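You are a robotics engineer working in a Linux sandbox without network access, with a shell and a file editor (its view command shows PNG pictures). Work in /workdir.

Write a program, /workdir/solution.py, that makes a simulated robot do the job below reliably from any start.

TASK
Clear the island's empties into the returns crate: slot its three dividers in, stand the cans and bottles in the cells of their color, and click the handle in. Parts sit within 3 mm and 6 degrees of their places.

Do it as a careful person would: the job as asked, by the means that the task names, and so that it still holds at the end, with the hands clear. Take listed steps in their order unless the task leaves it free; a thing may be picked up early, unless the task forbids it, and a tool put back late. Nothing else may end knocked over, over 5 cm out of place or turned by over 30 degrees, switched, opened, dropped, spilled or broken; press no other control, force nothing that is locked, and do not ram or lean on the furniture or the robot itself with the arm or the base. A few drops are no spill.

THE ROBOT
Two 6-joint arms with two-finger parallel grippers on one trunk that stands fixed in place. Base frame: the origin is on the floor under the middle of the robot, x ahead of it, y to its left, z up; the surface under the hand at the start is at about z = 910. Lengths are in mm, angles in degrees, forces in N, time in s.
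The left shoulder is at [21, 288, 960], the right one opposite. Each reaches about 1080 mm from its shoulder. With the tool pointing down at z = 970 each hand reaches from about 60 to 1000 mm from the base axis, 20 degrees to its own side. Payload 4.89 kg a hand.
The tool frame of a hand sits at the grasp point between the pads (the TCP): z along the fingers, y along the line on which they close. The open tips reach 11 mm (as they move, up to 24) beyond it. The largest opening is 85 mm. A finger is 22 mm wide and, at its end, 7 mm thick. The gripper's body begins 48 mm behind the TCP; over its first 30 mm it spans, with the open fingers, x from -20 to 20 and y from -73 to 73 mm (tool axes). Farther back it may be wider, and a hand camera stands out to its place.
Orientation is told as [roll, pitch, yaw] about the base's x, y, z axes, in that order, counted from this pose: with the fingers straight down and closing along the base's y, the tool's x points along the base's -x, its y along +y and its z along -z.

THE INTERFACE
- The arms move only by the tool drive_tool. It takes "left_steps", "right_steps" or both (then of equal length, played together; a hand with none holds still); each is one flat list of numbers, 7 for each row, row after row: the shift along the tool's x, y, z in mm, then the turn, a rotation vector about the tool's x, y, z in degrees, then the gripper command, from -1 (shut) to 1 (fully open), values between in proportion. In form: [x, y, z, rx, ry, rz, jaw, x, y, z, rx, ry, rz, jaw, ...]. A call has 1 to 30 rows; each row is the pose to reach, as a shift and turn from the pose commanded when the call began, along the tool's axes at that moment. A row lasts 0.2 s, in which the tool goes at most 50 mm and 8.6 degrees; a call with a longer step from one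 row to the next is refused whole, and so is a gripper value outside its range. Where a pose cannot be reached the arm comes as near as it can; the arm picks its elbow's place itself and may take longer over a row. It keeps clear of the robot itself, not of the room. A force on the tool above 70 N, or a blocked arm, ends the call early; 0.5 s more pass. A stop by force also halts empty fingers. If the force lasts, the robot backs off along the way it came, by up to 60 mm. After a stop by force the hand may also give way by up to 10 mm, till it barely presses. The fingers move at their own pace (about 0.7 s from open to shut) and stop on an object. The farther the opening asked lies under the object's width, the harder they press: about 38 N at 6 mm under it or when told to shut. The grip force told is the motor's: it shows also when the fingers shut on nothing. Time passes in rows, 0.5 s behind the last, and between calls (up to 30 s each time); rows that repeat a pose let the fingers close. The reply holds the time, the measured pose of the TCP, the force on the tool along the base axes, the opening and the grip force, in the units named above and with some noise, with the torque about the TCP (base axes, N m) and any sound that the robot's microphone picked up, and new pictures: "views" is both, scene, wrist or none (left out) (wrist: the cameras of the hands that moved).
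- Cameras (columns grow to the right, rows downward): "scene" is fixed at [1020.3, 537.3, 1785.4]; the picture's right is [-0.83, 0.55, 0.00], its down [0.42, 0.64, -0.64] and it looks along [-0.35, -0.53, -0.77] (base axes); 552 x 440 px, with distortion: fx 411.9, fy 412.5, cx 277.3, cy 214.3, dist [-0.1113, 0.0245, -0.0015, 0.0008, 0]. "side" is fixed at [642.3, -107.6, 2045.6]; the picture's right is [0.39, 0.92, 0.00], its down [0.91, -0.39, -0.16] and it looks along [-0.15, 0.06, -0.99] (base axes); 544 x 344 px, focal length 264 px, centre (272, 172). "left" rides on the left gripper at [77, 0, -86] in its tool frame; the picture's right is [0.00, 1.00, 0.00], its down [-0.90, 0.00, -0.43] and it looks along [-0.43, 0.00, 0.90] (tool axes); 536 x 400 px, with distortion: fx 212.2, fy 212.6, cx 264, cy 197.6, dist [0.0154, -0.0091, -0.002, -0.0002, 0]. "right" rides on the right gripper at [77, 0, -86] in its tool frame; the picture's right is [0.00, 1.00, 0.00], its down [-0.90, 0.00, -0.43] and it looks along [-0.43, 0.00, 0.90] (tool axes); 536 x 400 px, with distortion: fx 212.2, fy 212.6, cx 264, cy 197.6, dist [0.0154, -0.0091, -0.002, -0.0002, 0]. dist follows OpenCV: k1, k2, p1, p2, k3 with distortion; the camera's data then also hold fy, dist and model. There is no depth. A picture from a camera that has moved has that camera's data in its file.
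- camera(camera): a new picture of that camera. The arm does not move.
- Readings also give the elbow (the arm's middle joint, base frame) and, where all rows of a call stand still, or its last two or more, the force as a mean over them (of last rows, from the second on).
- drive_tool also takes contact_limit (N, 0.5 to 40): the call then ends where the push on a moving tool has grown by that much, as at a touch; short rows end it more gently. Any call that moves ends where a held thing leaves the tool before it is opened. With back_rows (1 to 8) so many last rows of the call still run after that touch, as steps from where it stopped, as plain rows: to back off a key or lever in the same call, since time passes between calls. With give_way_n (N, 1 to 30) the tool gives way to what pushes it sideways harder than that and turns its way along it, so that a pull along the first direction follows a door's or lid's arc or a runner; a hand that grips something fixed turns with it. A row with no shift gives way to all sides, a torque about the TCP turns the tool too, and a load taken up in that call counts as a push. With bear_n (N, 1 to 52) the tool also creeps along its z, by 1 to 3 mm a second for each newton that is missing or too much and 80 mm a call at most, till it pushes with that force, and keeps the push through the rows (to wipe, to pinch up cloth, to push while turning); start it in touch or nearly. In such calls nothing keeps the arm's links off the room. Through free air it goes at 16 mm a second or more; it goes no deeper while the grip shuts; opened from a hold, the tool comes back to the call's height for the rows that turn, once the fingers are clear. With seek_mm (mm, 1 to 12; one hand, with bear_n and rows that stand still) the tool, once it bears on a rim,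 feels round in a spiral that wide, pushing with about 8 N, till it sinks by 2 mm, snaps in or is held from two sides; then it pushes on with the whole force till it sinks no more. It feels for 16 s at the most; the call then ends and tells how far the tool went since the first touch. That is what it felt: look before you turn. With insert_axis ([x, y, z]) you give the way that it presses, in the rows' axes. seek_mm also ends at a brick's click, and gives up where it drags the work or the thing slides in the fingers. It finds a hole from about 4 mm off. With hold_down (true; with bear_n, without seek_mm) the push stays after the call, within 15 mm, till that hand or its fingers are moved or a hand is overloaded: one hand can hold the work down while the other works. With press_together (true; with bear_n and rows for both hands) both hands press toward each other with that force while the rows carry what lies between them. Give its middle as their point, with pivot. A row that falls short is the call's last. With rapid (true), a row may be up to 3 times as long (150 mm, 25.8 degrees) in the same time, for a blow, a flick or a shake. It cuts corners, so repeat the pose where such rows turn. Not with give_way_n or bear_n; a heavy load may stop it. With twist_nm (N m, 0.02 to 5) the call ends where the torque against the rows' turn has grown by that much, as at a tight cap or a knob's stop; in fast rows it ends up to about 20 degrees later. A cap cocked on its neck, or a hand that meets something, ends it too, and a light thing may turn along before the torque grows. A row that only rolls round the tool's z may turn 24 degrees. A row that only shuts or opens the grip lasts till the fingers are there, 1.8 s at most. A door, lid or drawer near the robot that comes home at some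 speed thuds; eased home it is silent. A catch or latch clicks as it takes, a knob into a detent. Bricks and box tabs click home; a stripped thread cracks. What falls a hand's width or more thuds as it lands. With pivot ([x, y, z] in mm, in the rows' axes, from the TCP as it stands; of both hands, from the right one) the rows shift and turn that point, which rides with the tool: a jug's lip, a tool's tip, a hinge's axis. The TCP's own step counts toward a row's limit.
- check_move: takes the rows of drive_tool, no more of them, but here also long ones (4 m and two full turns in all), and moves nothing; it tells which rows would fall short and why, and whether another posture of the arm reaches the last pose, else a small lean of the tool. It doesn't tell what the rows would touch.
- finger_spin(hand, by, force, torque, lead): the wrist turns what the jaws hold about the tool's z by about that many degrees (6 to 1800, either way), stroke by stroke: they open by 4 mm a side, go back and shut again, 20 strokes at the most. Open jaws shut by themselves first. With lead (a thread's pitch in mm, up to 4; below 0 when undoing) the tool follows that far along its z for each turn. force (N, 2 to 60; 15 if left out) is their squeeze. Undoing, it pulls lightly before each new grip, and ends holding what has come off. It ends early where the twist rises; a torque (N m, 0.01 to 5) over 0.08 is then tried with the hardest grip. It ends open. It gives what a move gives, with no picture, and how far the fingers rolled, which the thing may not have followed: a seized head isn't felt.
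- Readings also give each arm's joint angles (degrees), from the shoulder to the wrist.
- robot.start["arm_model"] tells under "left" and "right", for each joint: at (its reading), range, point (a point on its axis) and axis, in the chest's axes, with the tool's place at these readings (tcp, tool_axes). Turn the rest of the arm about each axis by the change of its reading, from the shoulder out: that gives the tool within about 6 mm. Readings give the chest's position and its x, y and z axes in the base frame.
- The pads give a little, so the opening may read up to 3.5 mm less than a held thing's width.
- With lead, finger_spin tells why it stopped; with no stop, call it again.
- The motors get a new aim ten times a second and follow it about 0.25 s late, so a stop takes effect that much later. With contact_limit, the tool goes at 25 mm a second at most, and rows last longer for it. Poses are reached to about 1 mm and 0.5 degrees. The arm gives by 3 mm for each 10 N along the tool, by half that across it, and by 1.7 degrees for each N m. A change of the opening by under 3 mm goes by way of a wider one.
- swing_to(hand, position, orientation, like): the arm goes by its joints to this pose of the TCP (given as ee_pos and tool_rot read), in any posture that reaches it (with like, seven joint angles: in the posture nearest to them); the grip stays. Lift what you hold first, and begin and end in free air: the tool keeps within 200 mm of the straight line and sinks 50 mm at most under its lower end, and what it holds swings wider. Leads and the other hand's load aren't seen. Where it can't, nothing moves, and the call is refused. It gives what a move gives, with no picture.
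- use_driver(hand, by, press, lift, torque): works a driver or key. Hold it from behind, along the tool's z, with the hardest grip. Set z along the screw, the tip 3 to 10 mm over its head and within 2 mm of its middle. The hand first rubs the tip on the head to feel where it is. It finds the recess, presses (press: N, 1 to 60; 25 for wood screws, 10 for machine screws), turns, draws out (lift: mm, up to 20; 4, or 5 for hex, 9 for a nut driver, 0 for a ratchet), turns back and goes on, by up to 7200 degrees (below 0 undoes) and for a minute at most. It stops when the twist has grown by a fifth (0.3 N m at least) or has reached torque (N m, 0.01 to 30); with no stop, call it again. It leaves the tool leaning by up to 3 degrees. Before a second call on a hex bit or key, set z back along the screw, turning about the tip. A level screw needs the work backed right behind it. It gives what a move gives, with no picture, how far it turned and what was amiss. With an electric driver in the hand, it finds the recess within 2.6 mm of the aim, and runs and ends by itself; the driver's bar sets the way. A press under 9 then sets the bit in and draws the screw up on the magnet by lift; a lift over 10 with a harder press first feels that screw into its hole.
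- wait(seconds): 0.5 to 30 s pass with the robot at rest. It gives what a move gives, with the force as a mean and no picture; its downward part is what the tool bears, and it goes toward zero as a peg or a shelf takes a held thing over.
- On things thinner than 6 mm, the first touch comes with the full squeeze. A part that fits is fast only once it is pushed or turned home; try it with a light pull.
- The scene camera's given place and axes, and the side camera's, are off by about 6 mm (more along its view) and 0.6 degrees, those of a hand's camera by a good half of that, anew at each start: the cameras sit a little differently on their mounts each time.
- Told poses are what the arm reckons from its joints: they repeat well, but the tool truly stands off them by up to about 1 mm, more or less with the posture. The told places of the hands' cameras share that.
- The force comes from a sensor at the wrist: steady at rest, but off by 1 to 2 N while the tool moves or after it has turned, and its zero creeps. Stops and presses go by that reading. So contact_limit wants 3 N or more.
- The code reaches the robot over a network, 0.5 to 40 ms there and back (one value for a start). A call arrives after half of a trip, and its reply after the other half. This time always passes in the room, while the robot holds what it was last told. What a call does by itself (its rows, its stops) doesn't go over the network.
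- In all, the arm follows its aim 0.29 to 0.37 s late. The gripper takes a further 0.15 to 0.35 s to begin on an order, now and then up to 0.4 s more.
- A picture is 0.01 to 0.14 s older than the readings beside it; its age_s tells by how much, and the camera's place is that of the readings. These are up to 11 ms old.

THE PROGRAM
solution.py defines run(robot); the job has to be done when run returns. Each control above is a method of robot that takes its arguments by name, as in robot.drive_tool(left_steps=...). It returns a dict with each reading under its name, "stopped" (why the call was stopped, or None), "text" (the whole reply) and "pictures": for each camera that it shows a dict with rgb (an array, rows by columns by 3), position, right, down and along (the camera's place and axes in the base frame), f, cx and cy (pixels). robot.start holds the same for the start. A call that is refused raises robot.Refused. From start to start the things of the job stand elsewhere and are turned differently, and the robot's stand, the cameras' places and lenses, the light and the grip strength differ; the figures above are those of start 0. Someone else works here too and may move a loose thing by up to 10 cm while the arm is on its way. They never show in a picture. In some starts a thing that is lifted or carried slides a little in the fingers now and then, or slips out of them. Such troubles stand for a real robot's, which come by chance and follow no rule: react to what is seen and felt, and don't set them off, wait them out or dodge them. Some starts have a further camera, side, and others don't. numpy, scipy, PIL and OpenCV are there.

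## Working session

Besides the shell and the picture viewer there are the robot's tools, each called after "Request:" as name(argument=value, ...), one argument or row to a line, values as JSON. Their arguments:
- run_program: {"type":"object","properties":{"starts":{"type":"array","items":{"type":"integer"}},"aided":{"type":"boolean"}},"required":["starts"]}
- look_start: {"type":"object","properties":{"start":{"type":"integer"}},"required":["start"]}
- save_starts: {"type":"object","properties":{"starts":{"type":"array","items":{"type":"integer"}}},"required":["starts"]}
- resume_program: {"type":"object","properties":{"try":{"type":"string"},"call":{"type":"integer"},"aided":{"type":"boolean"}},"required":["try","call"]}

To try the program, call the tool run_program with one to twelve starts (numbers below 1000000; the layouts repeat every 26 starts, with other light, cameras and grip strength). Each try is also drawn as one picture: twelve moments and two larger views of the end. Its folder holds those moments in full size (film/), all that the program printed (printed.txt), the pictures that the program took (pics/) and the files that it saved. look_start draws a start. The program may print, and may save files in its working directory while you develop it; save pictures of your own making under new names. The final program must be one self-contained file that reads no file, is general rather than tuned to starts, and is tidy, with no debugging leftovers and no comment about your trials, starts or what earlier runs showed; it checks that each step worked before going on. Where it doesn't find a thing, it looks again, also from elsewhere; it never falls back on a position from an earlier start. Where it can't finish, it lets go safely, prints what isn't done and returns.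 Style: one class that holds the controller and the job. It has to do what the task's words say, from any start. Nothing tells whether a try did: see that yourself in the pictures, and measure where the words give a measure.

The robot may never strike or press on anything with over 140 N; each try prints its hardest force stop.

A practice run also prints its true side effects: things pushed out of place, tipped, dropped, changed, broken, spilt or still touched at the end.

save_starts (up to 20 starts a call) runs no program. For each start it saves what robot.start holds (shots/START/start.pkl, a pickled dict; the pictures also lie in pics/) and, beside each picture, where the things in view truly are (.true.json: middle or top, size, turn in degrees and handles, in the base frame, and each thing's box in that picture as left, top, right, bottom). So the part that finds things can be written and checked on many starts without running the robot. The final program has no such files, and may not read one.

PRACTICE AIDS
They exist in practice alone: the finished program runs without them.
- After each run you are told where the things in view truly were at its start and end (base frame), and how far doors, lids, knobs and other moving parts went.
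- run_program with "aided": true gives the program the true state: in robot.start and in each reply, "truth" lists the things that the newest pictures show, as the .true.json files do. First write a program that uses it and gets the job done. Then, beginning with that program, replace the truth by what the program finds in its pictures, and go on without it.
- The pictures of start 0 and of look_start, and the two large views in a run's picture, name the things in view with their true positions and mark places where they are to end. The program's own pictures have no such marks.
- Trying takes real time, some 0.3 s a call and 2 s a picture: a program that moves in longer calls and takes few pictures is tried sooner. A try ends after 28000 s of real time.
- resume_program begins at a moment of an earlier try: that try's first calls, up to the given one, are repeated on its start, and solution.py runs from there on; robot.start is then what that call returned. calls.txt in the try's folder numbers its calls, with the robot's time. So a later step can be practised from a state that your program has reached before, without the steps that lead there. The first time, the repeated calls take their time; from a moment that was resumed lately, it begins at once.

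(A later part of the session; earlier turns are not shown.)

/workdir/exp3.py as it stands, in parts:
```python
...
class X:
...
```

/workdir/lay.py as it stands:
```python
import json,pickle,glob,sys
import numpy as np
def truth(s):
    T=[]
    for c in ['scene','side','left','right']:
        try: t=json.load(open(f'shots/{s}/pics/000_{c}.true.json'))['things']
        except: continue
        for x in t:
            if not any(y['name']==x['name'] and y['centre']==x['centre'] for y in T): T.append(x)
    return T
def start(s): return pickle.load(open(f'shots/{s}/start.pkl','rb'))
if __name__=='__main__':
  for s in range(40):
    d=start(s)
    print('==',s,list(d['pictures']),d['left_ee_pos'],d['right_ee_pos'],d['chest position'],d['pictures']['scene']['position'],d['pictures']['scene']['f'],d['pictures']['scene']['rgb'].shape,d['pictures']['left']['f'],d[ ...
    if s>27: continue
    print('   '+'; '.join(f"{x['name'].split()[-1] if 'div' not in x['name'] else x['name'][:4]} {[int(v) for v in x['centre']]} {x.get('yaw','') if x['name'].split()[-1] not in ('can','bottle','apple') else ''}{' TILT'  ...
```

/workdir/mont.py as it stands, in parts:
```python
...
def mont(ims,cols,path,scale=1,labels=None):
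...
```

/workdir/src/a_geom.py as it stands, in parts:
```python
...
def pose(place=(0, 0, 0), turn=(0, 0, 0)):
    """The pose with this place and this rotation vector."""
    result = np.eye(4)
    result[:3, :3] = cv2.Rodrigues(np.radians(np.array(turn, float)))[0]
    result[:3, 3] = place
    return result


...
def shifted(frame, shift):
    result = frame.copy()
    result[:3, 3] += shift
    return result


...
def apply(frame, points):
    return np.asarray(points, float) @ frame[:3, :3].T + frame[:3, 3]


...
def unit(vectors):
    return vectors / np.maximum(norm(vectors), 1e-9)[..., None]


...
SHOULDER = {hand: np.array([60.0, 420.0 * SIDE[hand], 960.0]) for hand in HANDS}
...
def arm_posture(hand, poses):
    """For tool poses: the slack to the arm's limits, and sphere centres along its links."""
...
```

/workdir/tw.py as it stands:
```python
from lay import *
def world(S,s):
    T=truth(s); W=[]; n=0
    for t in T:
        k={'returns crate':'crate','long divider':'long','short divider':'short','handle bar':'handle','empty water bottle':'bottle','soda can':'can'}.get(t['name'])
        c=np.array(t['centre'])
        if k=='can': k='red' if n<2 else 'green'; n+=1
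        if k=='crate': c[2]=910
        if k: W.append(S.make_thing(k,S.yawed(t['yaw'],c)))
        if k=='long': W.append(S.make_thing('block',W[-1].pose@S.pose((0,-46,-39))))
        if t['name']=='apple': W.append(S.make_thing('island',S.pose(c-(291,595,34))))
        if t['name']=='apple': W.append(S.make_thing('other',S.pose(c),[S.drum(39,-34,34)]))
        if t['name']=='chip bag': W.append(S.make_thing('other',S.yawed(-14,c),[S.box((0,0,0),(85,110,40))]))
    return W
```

```bash
cd /workdir; f(){ sed "s/\.0\b//g; s/  */ /g; s/, ''//g; s/; the commanded pose is now the measured one//g" | cut -c1-250; }; grep . runs/007_start11/printed.txt | tail -15 | head -7 | f; grep . runs/007_start12/printed.txt | tail -9 | f; grep . runs/007_start7/printed.txt | tail -5 | f; grep -h -A1 "NO ROUTE" runs/007*/printed.txt | f;  grep . runs/007_start5/printed.txt | tail -15 | f; grep -h "^red" runs/007*/printed.txt | cut -d' ' -f2,4 | xargs; python3 -c "
import pickle; from mont import *
ims=[];L=[]
for s,I in ((11,[-4,-3]),(12,[-3,-2]),(12,[16,17]),(7,[18,19]),(5,[-1])):
  P=pickle.load(open(f'runs/007_start{s}/pics.pkl','rb'))
  for i in I: ims.append((255*(P[i]['rgb']/255.)**.7).astype('uint8')); L.append((s,P[i]['tag']))
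mont(ims,3,'v/a.jpg',labels=L)
"
```

```text
 t216.5 r in err [ 0.2 -0.3 0.2] [-0.1 -0. -0.1] F [0.4, -0.8, 1.8] [0.1, 0.07, -0.01] gap 62.7 13.9 
 grip [(58, 61.4, 14.5), (57, 61.4, 15), (56, 60.5, 15.9)]
 t221.5 r open err [ 0.3 -0.2 -0.1] [ 0. -0.1 -0.1] F [0.3, -0.4, -0.6] [0.02, 0.04, 0] gap 76.8 0 
 done red off [ 0.2 -0.3 0. ] 0 tilt 0 
red left tilt 30 t 223.5
 pre red off [-0. 0. 0.] -0 tilt 0 
 t236.7 l down err [ 0.3 -0.1 -0.9] [ 0. 0.1 -0.3] F [-0.4, -0.8, -0.2] [0.1, -0.07, 0.05] gap 85.1 0.1 
 t226.4 l down err [0. 0. 0.1] [0. 0.1 0.1] F [0.1, 0, -0.4] [-0.01, 0.02, 0] gap 85.1 0.1 
 t230.3 l err [-0.2 0.2 -0.1] [0.1 0. 0.1] F [-0.3, 0.2, -0.3] [-0.03, -0.05, 0] gap 65.6 1 {'heard': 'crack'}
 grip [(64, 65.3, 2.8), (63, 65.6, 1, 'crack')]
 t231 l lift err [ 0.2 -0.2 -30.7] [ 0. 0. -0.] F [0.2, -0.2, 0.1] [0.02, 0.02, 0] gap 65.6 0.1 {'stopped in row 1 (left hand)': 'the held thing left the tool'}
 STOP stopped in row 1 (left hand): the held thing left the tool
 lifted red off [1.4 0.4 0.7] -0 tilt 0 
 hover red off [-55.6 -96.2 -76.2] 0 tilt 0 !!!! 
 t237.6 l trim err [-15.2 16.1 -14.7] [ 0.1 -0.3 0.1] F [1.3, 0.8, -0.9] [-0.15, 0.22, 0] gap 63.7 0.1 {'left hand out of reach, approached as far as the arm can': 'row 3 (row 3: joint 3 at its end (1 is at the shoulder); short by 27 mm and 0 degrees
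EXC SystemError('lean')
 done green off [ 0.9 -1. 0. ] 0 tilt 0 
red left tilt 30 t 221.7
 pre red off [0. 0. 0.] -0 tilt 0 
 t230.7 l down err [0.4 0. 8.2] [-0. -0.4 0.1] F [0, 0.3, -0.3] [-0.03, -0.01, -0.02] gap 84.7 0.1 {'the left forearm leant on something, up to 28 N': ''}
EXC SystemError('lean')
NO ROUTE [[ 77.2 182.8 173.5 360.4 60. 60. 60. 30.9]
 [ 10.2 138.2 178.8 320.5 60. 41. 35.3 9.4]]
--
NO ROUTE [[252.2 244.8 215.4 181.2 60. 60. 60. 29.9]
 [ 43.8 99.2 216. 330.4 60. 60. 60. 13.4]]
--
NO ROUTE [[134.9 503.8 87.2]
 [ -4.6 295.4 100. ]]
 pre handle off [0. 0. 0.] -0 tilt 0 
 t340.8 r down err [-0.6 0.2 -0. ] [ 0.2 0.2 -0.2] F [0.1, 0, 0.6] [-0.06, 0, 0.04] gap 34 0 
 t342.2 r shut err [-0.6 0.2 -0.1] [ 0.1 0.2 -0.2] F [0, 0.1, 0.4] [-0.03, -0.01, 0.02] gap 12 31.3 
 t343.7 r lift err [-0.3 -0.1 0.2] [0. 0. 0.] F [0.1, 0, -1.2] [0.05, 0.03, 0.02] gap 12 30.4 
 lifted handle off [-0.2 -0.7 -0.2] -0 tilt 0 
 hover handle off [-0.2 0. -2.3] -0.2 tilt 0 
 t348.9 r trim err [-0.1 0.3 0.4] [-0. 0.1 0.2] F [-0.2, 0, -0.4] [-0.01, -0.01, -0.02] gap 12 30.8 
 t351.7 r in err [-0. 0.2 3.3] [0.2 0. 0.1] F [1.2, 3, 6.3] [-0.12, 0.01, -0.07] gap 12 31 {'heard': 'snap'}
 in handle off [ 0.3 0. -0.3] -0.1 tilt 0 
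 t354.2 r press err [-0.1 -0.1 12.9] [ 1.1 -0.4 0. ] F [1.4, 1.5, 23.6] [0.23, 0.04, -0.18] gap 12 31.2 
 t357.9 r press2 err [-0. -0.4 13.8] [ 1.3 -0.5 -0. ] F [1.3, -0.2, 24.1] [0.4, 0.11, -0.08] gap 12 30.9 
 pressed handle off [0. 0. 3.] -0 tilt 0 
 t358.9 r relax err [0.1 0. 0. ] [-0. 0.1 0. ] F [0.3, -1, 0.2] [0.08, 0.06, 0] gap 12 30.8 
 t360.2 r open err [-0. 0.1 0. ] [-0. 0.1 0. ] F [0.3, -0.8, -0.1] [0.08, 0.05, 0.04] gap 24 0 
 done handle off [0. 0. 3.] -0 tilt 0 
right 15 left 30 left 15 left 30 left 15 left 15 left 15 left 15 left 15 left 30
```

View /workdir/v/a.jpg

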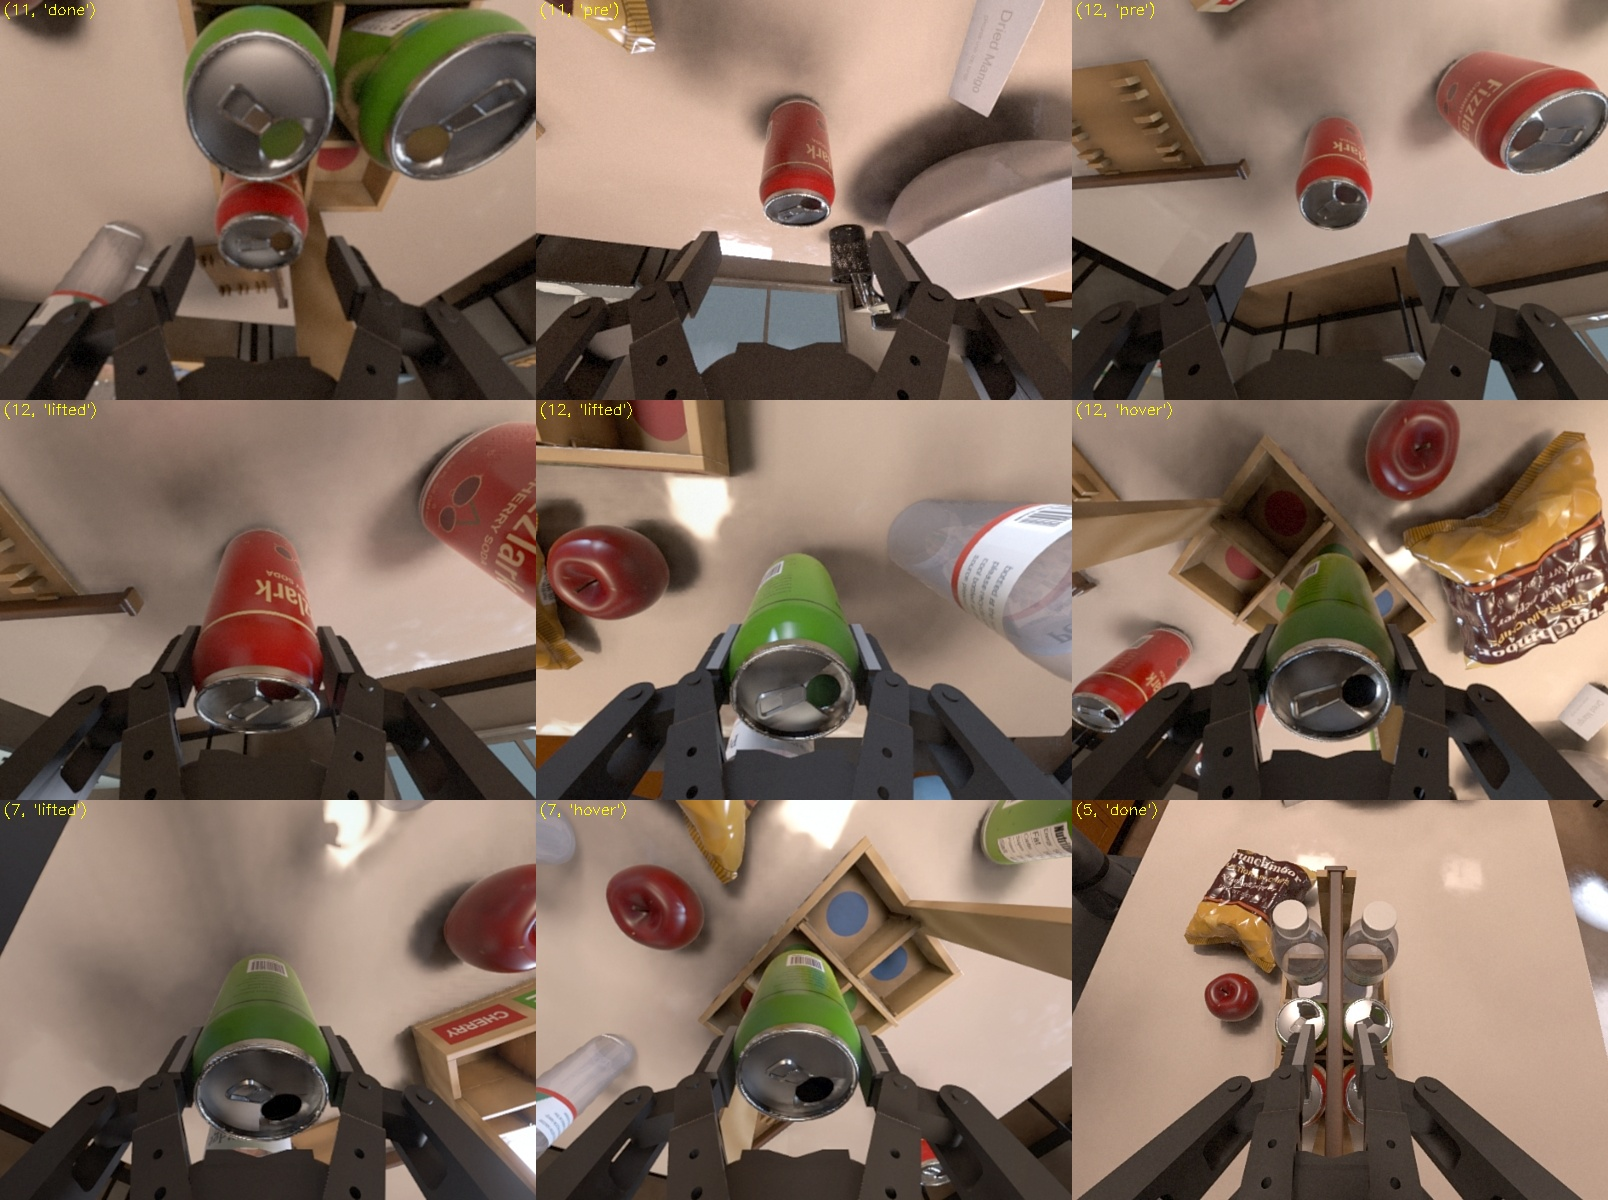

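```bash
cd /workdir
cat > t2.py <<'E'
import types,re
from tw import *
np.set_printoptions(suppress=True,precision=1,linewidth=200)
S=types.ModuleType('S'); exec(open('src/a_geom.py').read()+open('src/b_plan.py').read(),S.__dict__)
W=world(S,7); P=pickle.load(open('runs/007_start7/pics.pkl','rb'))[-1]['now']
T=S.pose(P['left_ee_pos']); T[:3,:3]=S.Rotation.from_euler('xyz',P['left_tool_rot'],degrees=True).as_matrix(); T=T@S.DOWN
sl,c=S.arm_posture('left',T[None]); print('elbow',c[0,10],P['left_elbow'])
T=S.shifted(T@S.pose((0,0,90)),(0.4,0,8.2))
sl,c=S.arm_posture('left',T[None]); print(sl)
E,F=c[0,10],c[0,15]; a=S.unit(F-E); n=S.unit(c[0,9]-c[0,8]); u=np.cross(a,n)
for sx in(-1,1):
  for x in (116,124):
    for y in(-18,18): X=S.apply(W[0].pose,[sx*x,y,217])-E; print('post along,inward,perp',X@a,X@n,X@u) if abs(X@n)<130 else 0
B=np.array([374,151,1114])-S.SHOULDER['left']; a=S.unit(E-S.SHOULDER['left']); print('bottle',B@a,B@n,B@np.cross(a,n))
E
python3 t2.py
```

```text
elbow [ 351.5  331.8 1256.4] [350.0, 325.0, 1256.0]
[[ 39.4 512.8 215.8]]
post along,inward,perp 364.7436105141384 -31.924657640946297 51.28208480254876
post along,inward,perp 328.8111642150171 -32.0349535713499 53.48370642501282
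post along,inward,perp 364.7680748425156 -39.92462009396846 51.28058584548121
post along,inward,perp 328.83562854339436 -40.03491602437208 53.48220746794527
bottle 399.1489347022902 166.601437072449 87.16128206618836
```

```bash
cd /workdir && ls -la && wc -l src/*.py exp3.py && ls runs
```

```text
total 124
drwxr-xr-x  8 agent agent  4096 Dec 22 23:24 .
drwxr-xr-x 22 root  root   4096 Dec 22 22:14 ..
-rw-r--r--  1 agent agent  2748 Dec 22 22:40 base.py
-rw-r--r--  1 agent agent  7560 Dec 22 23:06 exp3.py
-rw-r--r--  1 agent agent  1051 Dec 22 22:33 lay.py
-rw-r--r--  1 agent agent   894 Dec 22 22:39 m1.py
-rw-r--r--  1 agent agent   621 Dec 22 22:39 m2.py
-rw-r--r--  1 agent agent   395 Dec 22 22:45 m3.py
-rw-r--r--  1 agent agent   235 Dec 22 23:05 m4.py
-rw-r--r--  1 agent agent   658 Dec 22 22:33 mont.py
drwxr-xr-x  2 agent agent  4096 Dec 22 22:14 pics
drwxr-xr-x 12 agent agent  4096 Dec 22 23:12 runs
drwxr-xr-x 42 agent agent  4096 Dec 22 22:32 shots
-rw-r--r--  1 agent agent 27260 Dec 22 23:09 solution.py
drwxr-xr-x  2 agent agent  4096 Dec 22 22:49 src
drwxr-xr-x  3 agent agent  4096 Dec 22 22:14 start0
-rw-r--r--  1 agent agent  1017 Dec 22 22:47 t1.py
-rw-r--r--  1 agent agent   920 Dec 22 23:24 t2.py
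-rw-r--r--  1 agent agent   809 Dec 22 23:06 tw.py
drwxr-xr-x  2 agent agent  4096 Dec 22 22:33 v
-rw-r--r--  1 agent agent  2359 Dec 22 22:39 vt.py
-rw-r--r--  1 agent agent   272 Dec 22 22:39 xl11.npy
-rw-r--r--  1 agent agent   232 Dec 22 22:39 xl6.npy
  367 src/a_geom.py
   90 src/b_plan.py
  111 exp3.py
  568 total
003_start16
004_start16
005_start25
006_start1
007_start11
007_start12
007_start3
007_start4
007_start5
007_start7
```

```bash
cd /workdir && cat src/a_geom.py
```

```text
"""Packs the returns crate: dividers in, cans and bottles into their cells, handle clicked in.

Lengths are in mm, angles in degrees, forces in N. A pose is a 4 x 4 matrix in the base frame.
"""
import heapq
from itertools import product
from types import SimpleNamespace as Record

import cv2
import numpy as np
from scipy.optimize import least_squares
from scipy.spatial.transform import Rotation

# ------------------------------------------------------------------------------------ poses

UP = np.array([0.0, 0.0, 1.0])
DOWN = np.diag([-1.0, 1.0, -1.0, 1.0])


def pose(place=(0, 0, 0), turn=(0, 0, 0)):
    """The pose with this place and this rotation vector."""
    result = np.eye(4)
    result[:3, :3] = cv2.Rodrigues(np.radians(np.array(turn, float)))[0]
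    result[:3, 3] = place
    return result


def yawed(angle, place=(0, 0, 0)):
    return pose(place, (0, 0, angle))


def shifted(frame, shift):
    result = frame.copy()
    result[:3, 3] += shift
    return result


def inverse(frame):
    return np.linalg.inv(frame)


def apply(frame, points):
    return np.asarray(points, float) @ frame[:3, :3].T + frame[:3, 3]


def turn_of(frame):
    return Rotation.from_matrix(frame[:3, :3]).as_rotvec(degrees=True)


def yaw_of(frame):
    return np.degrees(np.arctan2(frame[1, 0], frame[0, 0]))


def lean_of(frame):
    return np.degrees(np.arccos(np.clip(frame[2, 2], -1, 1)))


def norm(vectors):
    return np.sqrt(np.square(vectors).sum(-1))


def unit(vectors):
    return vectors / np.maximum(norm(vectors), 1e-9)[..., None]


def wrap(angle, period=360):
    return (angle + period / 2) % period - period / 2


def apart(first, second):
    """The distance and the angle between two poses."""
    change = inverse(first) @ second
    return norm(change[:3, 3]), norm(turn_of(change))


def line(first, last, step=20.0, step_angle=6.0):
    """Evenly spaced poses behind `first`, up to `last`."""
    change = inverse(first) @ last
    shift, turn = change[:3, 3], turn_of(change)
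    count = int(max(1, np.ceil(norm(shift) / step), np.ceil(norm(turn) / step_angle)))
    return [first @ pose(shift * k / count, turn * k / count) for k in range(1, count + 1)]


def chain(poses, step=20.0):
    """The poses with straight lines between them."""
    return [poses[0]] + [p for a, b in zip(poses, poses[1:]) for p in line(a, b, step)]


# ----------------------------------------------------------------------------------- things

TABLE = 910.0
FLOOR, RIM, POST = 9.0, 54.0, 217.0      # heights in the crate
PITCH = 79.0                             # from cell to cell
COLUMN = {"red": -PITCH, "green": 0.0, "bottle": PITCH}
ROUND = tuple(COLUMN)
DIVIDERS = ("long", "short")
HALF_LENGTH = {"long": 115.0, "short": 75.5, "handle": 132.0}
FOOT = {"long": 31.0, "short": 31.0, "handle": 9.0, "red": 61.0, "green": 61.0, "bottle": 100.0}


def box(centre, half):
    return Record(centre=np.array(centre, float), half=np.array(half, float), round=False)


def drum(radius, low, high):
    return Record(centre=np.array([0, 0, (low + high) / 2]),
                  half=np.array([radius, radius, (high - low) / 2]), round=True)


SOLIDS = {
    "crate": [box((0, 0, 4), (124, 84.5, 4))]
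    + [box((0, s * 80.5, 27), (124, 4, 27)) for s in (-1, 1)]
    + [box((s * 120, 0, 27), (4, 84.5, 27)) for s in (-1, 1)]
    + [box((s * 120, 0, 135.5), (4, 18, 81.5)) for s in (-1, 1)],
    "island": [box((465, 1500, -450.5), (465, 1500, 450))],
    "block": [box((0, 0, 4), (75, 66.5, 4))],
    "long": [box((0, 0, 0), (115, 2.5, 31))],
    "short": [box((0, 0, 0), (75.5, 2.5, 31))],
    "handle": [box((0, 0, 0), (126, 6, 6))] + [box((s * 129, 0, 0), (3, 11, 9)) for s in (-1, 1)],
    "red": [drum(33, -61, 49), drum(28, 49, 61)],
    "green": [drum(33, -61, 49), drum(28, 49, 61)],
    "bottle": [drum(32, -100, 58), drum(25, 58, 76), drum(15.5, 76, 104)],
}


def make_thing(kind, frame, solids=None):
    return Record(kind=kind, pose=frame, solids=solids or SOLIDS[kind], seat=None, token=object())


def without(things, *left_out):
    return [t for t in things if not any(t is other for other in left_out)]


def solid_distance(solid, points):
    """Signed distance of points, given in the thing's frame, from one of its solids."""
    over = np.abs(points - solid.centre)
    if solid.round:
        over = np.stack([norm(over[..., :2]), over[..., 2]], -1) - solid.half[1:]
    else:
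        over = over - solid.half
    return norm(np.maximum(over, 0)) + np.minimum(over.max(-1), 0)


def clearances(centres, radii, things, cap=60.0):
    """How far each sphere stays from the nearest thing, up to `cap`."""
    points, sizes = centres.reshape(-1, 3), np.broadcast_to(radii, centres.shape[:-1]).ravel()
    result = np.full(len(points), cap)
    low = np.flatnonzero(points[:, 2] - sizes < TABLE + 260 + cap)
    x, y, size = points[low, 0], points[low, 1], sizes[low]
    for thing in things:
        reach = max(norm(np.abs(s.centre) + s.half) for s in thing.solids) + cap
        near = low[np.hypot(x - thing.pose[0, 3], y - thing.pose[1, 3]) < reach + size]
        if len(near):
            local = (points[near] - thing.pose[:3, 3]) @ thing.pose[:3, :3]
            distance = np.min([solid_distance(s, local) for s in thing.solids], 0)
            result[near] = np.minimum(result[near], distance - sizes[near])
    return result.reshape(centres.shape[:-1])


def skin(kind, spacing=16.0):
    """Points all over the outside of a thing, in its own frame."""
    points = []
    for solid in SOLIDS[kind]:
        axes = [np.linspace(-h, h, int(2 * h / spacing) + 2) for h in solid.half]
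        if solid.round:
            angles = np.radians(np.arange(0, 360, 30))
            grid = np.array([(solid.half[0] * np.cos(a), solid.half[0] * np.sin(a), z)
                             for a in angles for z in axes[2]])
        else:
            grid = np.array(list(product(*axes)))
            grid = grid[(np.abs(grid) > solid.half - 1e-6).sum(1) >= 2]
        points.append(grid + solid.centre)
    return np.concatenate(points)


SKIN = {kind: skin(kind) for kind in SOLIDS if kind != "island"}

# ------------------------------------------------------------------------------------- arms

HANDS = ("left", "right")
OTHER = {"left": "right", "right": "left"}
SIDE = {"left": 1.0, "right": -1.0}
SHOULDER = {hand: np.array([60.0, 420.0 * SIDE[hand], 960.0]) for hand in HANDS}
UPPER_ARM, FOREARM, WRIST_ASIDE, WRIST_AHEAD, TOOL_LENGTH = 425.0, 392.0, 134.0, 100.0, 242.0
OPEN = 85.0
ARM_RADII = np.array([72.0] * 10 + [60, 56, 52, 48, 46, 46] + [46] * 4 + [0])
PARK = {hand: pose((310, 300 * SIDE[hand], 1380)) @ DOWN for hand in HANDS}


def tip_of(gap):
    """How far the finger tips reach beyond the TCP at this opening."""
    return np.sqrt(57.15 ** 2 - (gap / 2 - 5) ** 2) - 32.7


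def hand_spheres(gap):
    """Spheres (x, y, z, radius) in the tool frame: of the fingers, and of the rest of the hand."""
    y, tip = gap / 2, tip_of(gap)
    finger = [(8, y + 3.5, tip - 3.3, 3.5), (6, y + 6, tip - 11, 6), (6, y + 6, tip - 21, 6),
              (6, y + 6, tip - 31, 6), (6, y + 9, tip - 45, 9), (5, y + 21, tip - 47, 9)]
    knuckle, hinge = np.array([y + 21, tip - 47]), np.array([52 + gap / 8, -62 - gap * gap / 360])
    finger += [(4, *(knuckle + (hinge - knuckle) * k / 3), 10) for k in (1, 2, 3)]
    finger += [(11, y / 2 + 10, tip / 2 - 63, 9)]
    fingers = np.concatenate([np.array(finger) * (a, b, 1, 1) for a in (-1, 1) for b in (-1, 1)])
    body = [(0, 14, -65, 21), (0, -14, -65, 21), (0, 28, -88, 24), (0, -28, -88, 24),
            (0, 0, -108, 38), (0, 0, -130, 41), (0, 0, -155, 45), (0, 0, -185, 46),
            (0, 0, -215, 46), (83, 10, -100, 22), (83, -10, -100, 22), (55, 0, -116, 22)]
    return fingers, np.array(body, float)


def arm_posture(hand, poses):
    """For tool poses: the slack to the arm's limits, and sphere centres along its links."""
    side, along = SIDE[hand], poses[:, :3, 2]
    wrist = poses[:, :3, 3] - TOOL_LENGTH * along - SHOULDER[hand]
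    radial = norm(wrist[:, :2])
    heading = (np.arctan2(wrist[:, 1], wrist[:, 0])
               + side * np.arcsin(WRIST_ASIDE / np.maximum(radial, WRIST_ASIDE)))
    ahead = np.stack([np.cos(heading), np.sin(heading), 0 * heading], 1)
    across = np.cross(UP, ahead)
    link = np.cross(along, across)
    bend = np.degrees(np.arcsin(np.minimum(norm(link), 1)))
    link = unit(link)
    end = wrist - WRIST_AHEAD * link + side * WRIST_ASIDE * across
    span = norm(end)
    opening = (UPPER_ARM ** 2 + span ** 2 - FOREARM ** 2) / (2 * UPPER_ARM * span)
    rise = np.arctan2(end[:, 2], (end * ahead).sum(1)) + np.arccos(np.clip(opening, -1, 1))
    elbow = UPPER_ARM * (np.cos(rise)[:, None] * ahead + np.sin(rise)[:, None] * UP)
    roll = np.degrees(np.arccos(np.clip(-(poses[:, :3, 0] * link).sum(1), -1, 1)))
    inward = -side * across
    centres = [elbow * k + inward * d for k in (0.3, 0.48, 0.65, 0.83, 1) for d in (120, 165)]
    centres += [elbow + (end - elbow) * k for k in np.linspace(0, 1, 6)]
    centres += [end + inward * 70, wrist - 105 * link, wrist - 50 * link, wrist - 10 * along]
    centres += [47 * ahead + 235 * inward - 60 * UP]  # the shoulder's corner, below the island's top
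    slack = np.stack([812 - span, 3 * (171 - roll),
                      np.min([span - 200, radial - 190, 3 * (bend - 18)], 0)], 1)
    return slack, np.stack(centres, 1) + SHOULDER[hand]


def robot_spheres(hand, tool):
    """All spheres (x, y, z, radius) of one arm with its hand."""
    jaws = [(0, y, z, 40) for y in (-38, 38) for z in (-10, -60)]
    spheres = np.concatenate([hand_spheres(OPEN)[1], jaws])
    spheres[:, :3] = apply(tool, spheres[:, :3])
    return np.concatenate([spheres, np.c_[arm_posture(hand, tool[None])[1][0], ARM_RADII]])


PARKED = {hand: robot_spheres(hand, PARK[hand]) for hand in HANDS}


def margins(hand, poses, gap, things, load=None, other_arm=None):
    """For each pose, the room left at the joints and around arm, hand, fingers and load."""
    poses = np.asarray(poses)
    slack, arm = arm_posture(hand, poses)
    if slack.min() < 0:
        return slack
    groups = [(arm, ARM_RADII + 6)]
    fingers, body = hand_spheres(gap)
    for spheres in [body + (0, 0, 0, 3), fingers] + ([] if load is None else [load]):
        centres = spheres[:, :3] @ poses[:, :3, :3].transpose(0, 2, 1) + poses[:, None, :3, 3]
        groups.append((centres, spheres[:, 3]))
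    centres = np.concatenate([c for c, _ in groups], 1)
    radii = np.concatenate([r for _, r in groups])
    starts = np.cumsum([0] + [len(r) for _, r in groups[:-1]])
    room = np.minimum.reduceat(clearances(centres, radii, things), starts, 1)
    if other_arm is None:
        other_arm = PARKED[OTHER[hand]]
    some = np.r_[:starts[2], starts[2]:len(radii):5]
    own = np.r_[starts[1]:starts[2], starts[2]:len(radii):5]
    upper = np.concatenate([arm[:, :10:2], (arm[:, :1] - 0.3 * arm[:, 8:9]) / 0.7], 1)
    to_other = norm(centres[:, some, None] - other_arm[:, :3]) - other_arm[:, 3]
    to_own = norm(centres[:, own, None] - upper[:, None]) - ARM_RADII[0]
    to_robot = np.minimum((to_other.min(2) - radii[some]).min(1) - 30,
                          (to_own.min(2) - radii[own]).min(1) - 10)
    return np.c_[slack, to_robot, room]


def tightness(room):
    """A cost for each row of margins: nothing when all is roomy, infinite on a touch."""
    cost = (100 / (np.clip(room, 0, 50) + 3) - 100 / 53).sum(-1)
    return np.where(room.min(-1) < 0, np.inf, cost)


def to_state(hand, tool):
    """A tool pose as place, yaw (as the wrist has to wind to it) and lean."""
    x, y, z, w = Rotation.from_matrix((tool @ DOWN)[:3, :3]).as_quat()
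    wrist = tool[:3, 3] - TOOL_LENGTH * tool[:3, 2] - SHOULDER[hand]
    heading = np.degrees(np.arctan2(wrist[1], wrist[0])
                         + SIDE[hand] * np.arcsin(min(1, WRIST_ASIDE / norm(wrist[:2]))))
    link = np.cross(tool[:3, 2], yawed(heading)[:3, 1])
    roll = np.degrees(np.arctan2(-link @ tool[:3, 1], -link @ tool[:3, 0]))
    yaw = heading + roll + wrap(2 * np.degrees(np.arctan2(z, w)) - heading - roll)
    return np.r_[tool[:3, 3], yaw, turn_of(yawed(-yaw) @ tool @ DOWN)[:2]]


def from_state(state):
    return yawed(state[3], state[:3]) @ pose(turn=(state[4], state[5], 0)) @ DOWN


def state_line(first, last, step):
    change = last - first
    count = int(max(1, np.ceil(norm(change[:3]) / step),
                    np.ceil((abs(change[3]) + norm(change[4:])) / (step / 4.5))))
    return [from_state(first + change * k / count) for k in range(1, count + 1)]


def waypoints(hand, first, last):
    """States above both ends of a route and drawn back toward the shoulder."""
    states = []
    for own, far in ((first, last), (last, first)):
        back = unit((SHOULDER[hand] - own[:3]) * (1, 1, 0))
        aside = np.cross(UP, back)
        for rise, pull, slide in ((35, 0, 0), (80, 0, 0), (140, 0, 0), (210, 0, 0), (280, 0, 0),
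                                  (20, 70, 0), (70, 50, 0), (140, 100, 0), (220, 170, 0),
                                  (160, 280, 0), (290, 330, 0), (30, 30, 90), (30, 30, -90),
                                  (90, 110, 180), (90, 110, -180), (160, -120, 0)):
            place = own[:3] + rise * UP + pull * back + slide * aside
            states.append(np.r_[place, own[3:]])
            if rise >= 140:
                states += [np.r_[place, far[3:]], np.r_[place, (own[3] + far[3]) / 2, 0, 0]]
    return states


def find_route(hand, start, goal, room_at):
    """The cheapest free way between two tool poses as a list of poses, or None."""
    first, last = to_state(hand, start), to_state(hand, goal)
    ends = [room_at([p]) for p in (start, goal)]
    if ends[1].min() < -2:
        return None
    states = [first, last] + [s for s in waypoints(hand, first, last)
                              if room_at([from_state(s)]).min() > 2]

    def length(a, b):
        change = states[a] - states[b]
        return norm(change[:3]) + 1.5 * abs(change[3]) + 3 * norm(change[4:])

    def price(a, b):
        poses = state_line(states[a], states[b], 14.0)
        room = room_at(poses)
        for end, tool, own in zip((0, 1), (start, goal), ends):
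            if end in (a, b) and own.min() < 1:
                close = norm(np.array(poses)[:, :3, 3] - tool[:3, 3]) < 30
                count = min(room.shape[1], own.shape[1])
                room[close, :count] += np.maximum(1 - own[0, :count], 0)
        return length(a, b) + 25 + 2.5 * tightness(room).sum()

    parent, queue = {}, [(0.0, True, 0.0, 0, 0)]
    while queue and 1 not in parent:
        _, priced, cost, node, before = heapq.heappop(queue)
        if node in parent:
            continue
        if not priced:
            cost += price(before, node)
            if np.isfinite(cost):
                heapq.heappush(queue, (cost + 1.5 * length(node, 1), True, cost, node, before))
            continue
        parent[node] = before
        for after in set(range(len(states))) - set(parent):
            guess = cost + 1.3 * length(node, after) + 25 + 1.5 * length(after, 1)
            heapq.heappush(queue, (guess, False, cost, after, node))
    if 1 not in parent:
        return None
    poses, node = [], 1
    while node:
        poses = state_line(states[parent[node]], states[node], 34.0) + poses
        node = parent[node]
        poses = [from_state(states[node])] * bool(node) + poses
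    return poses
```

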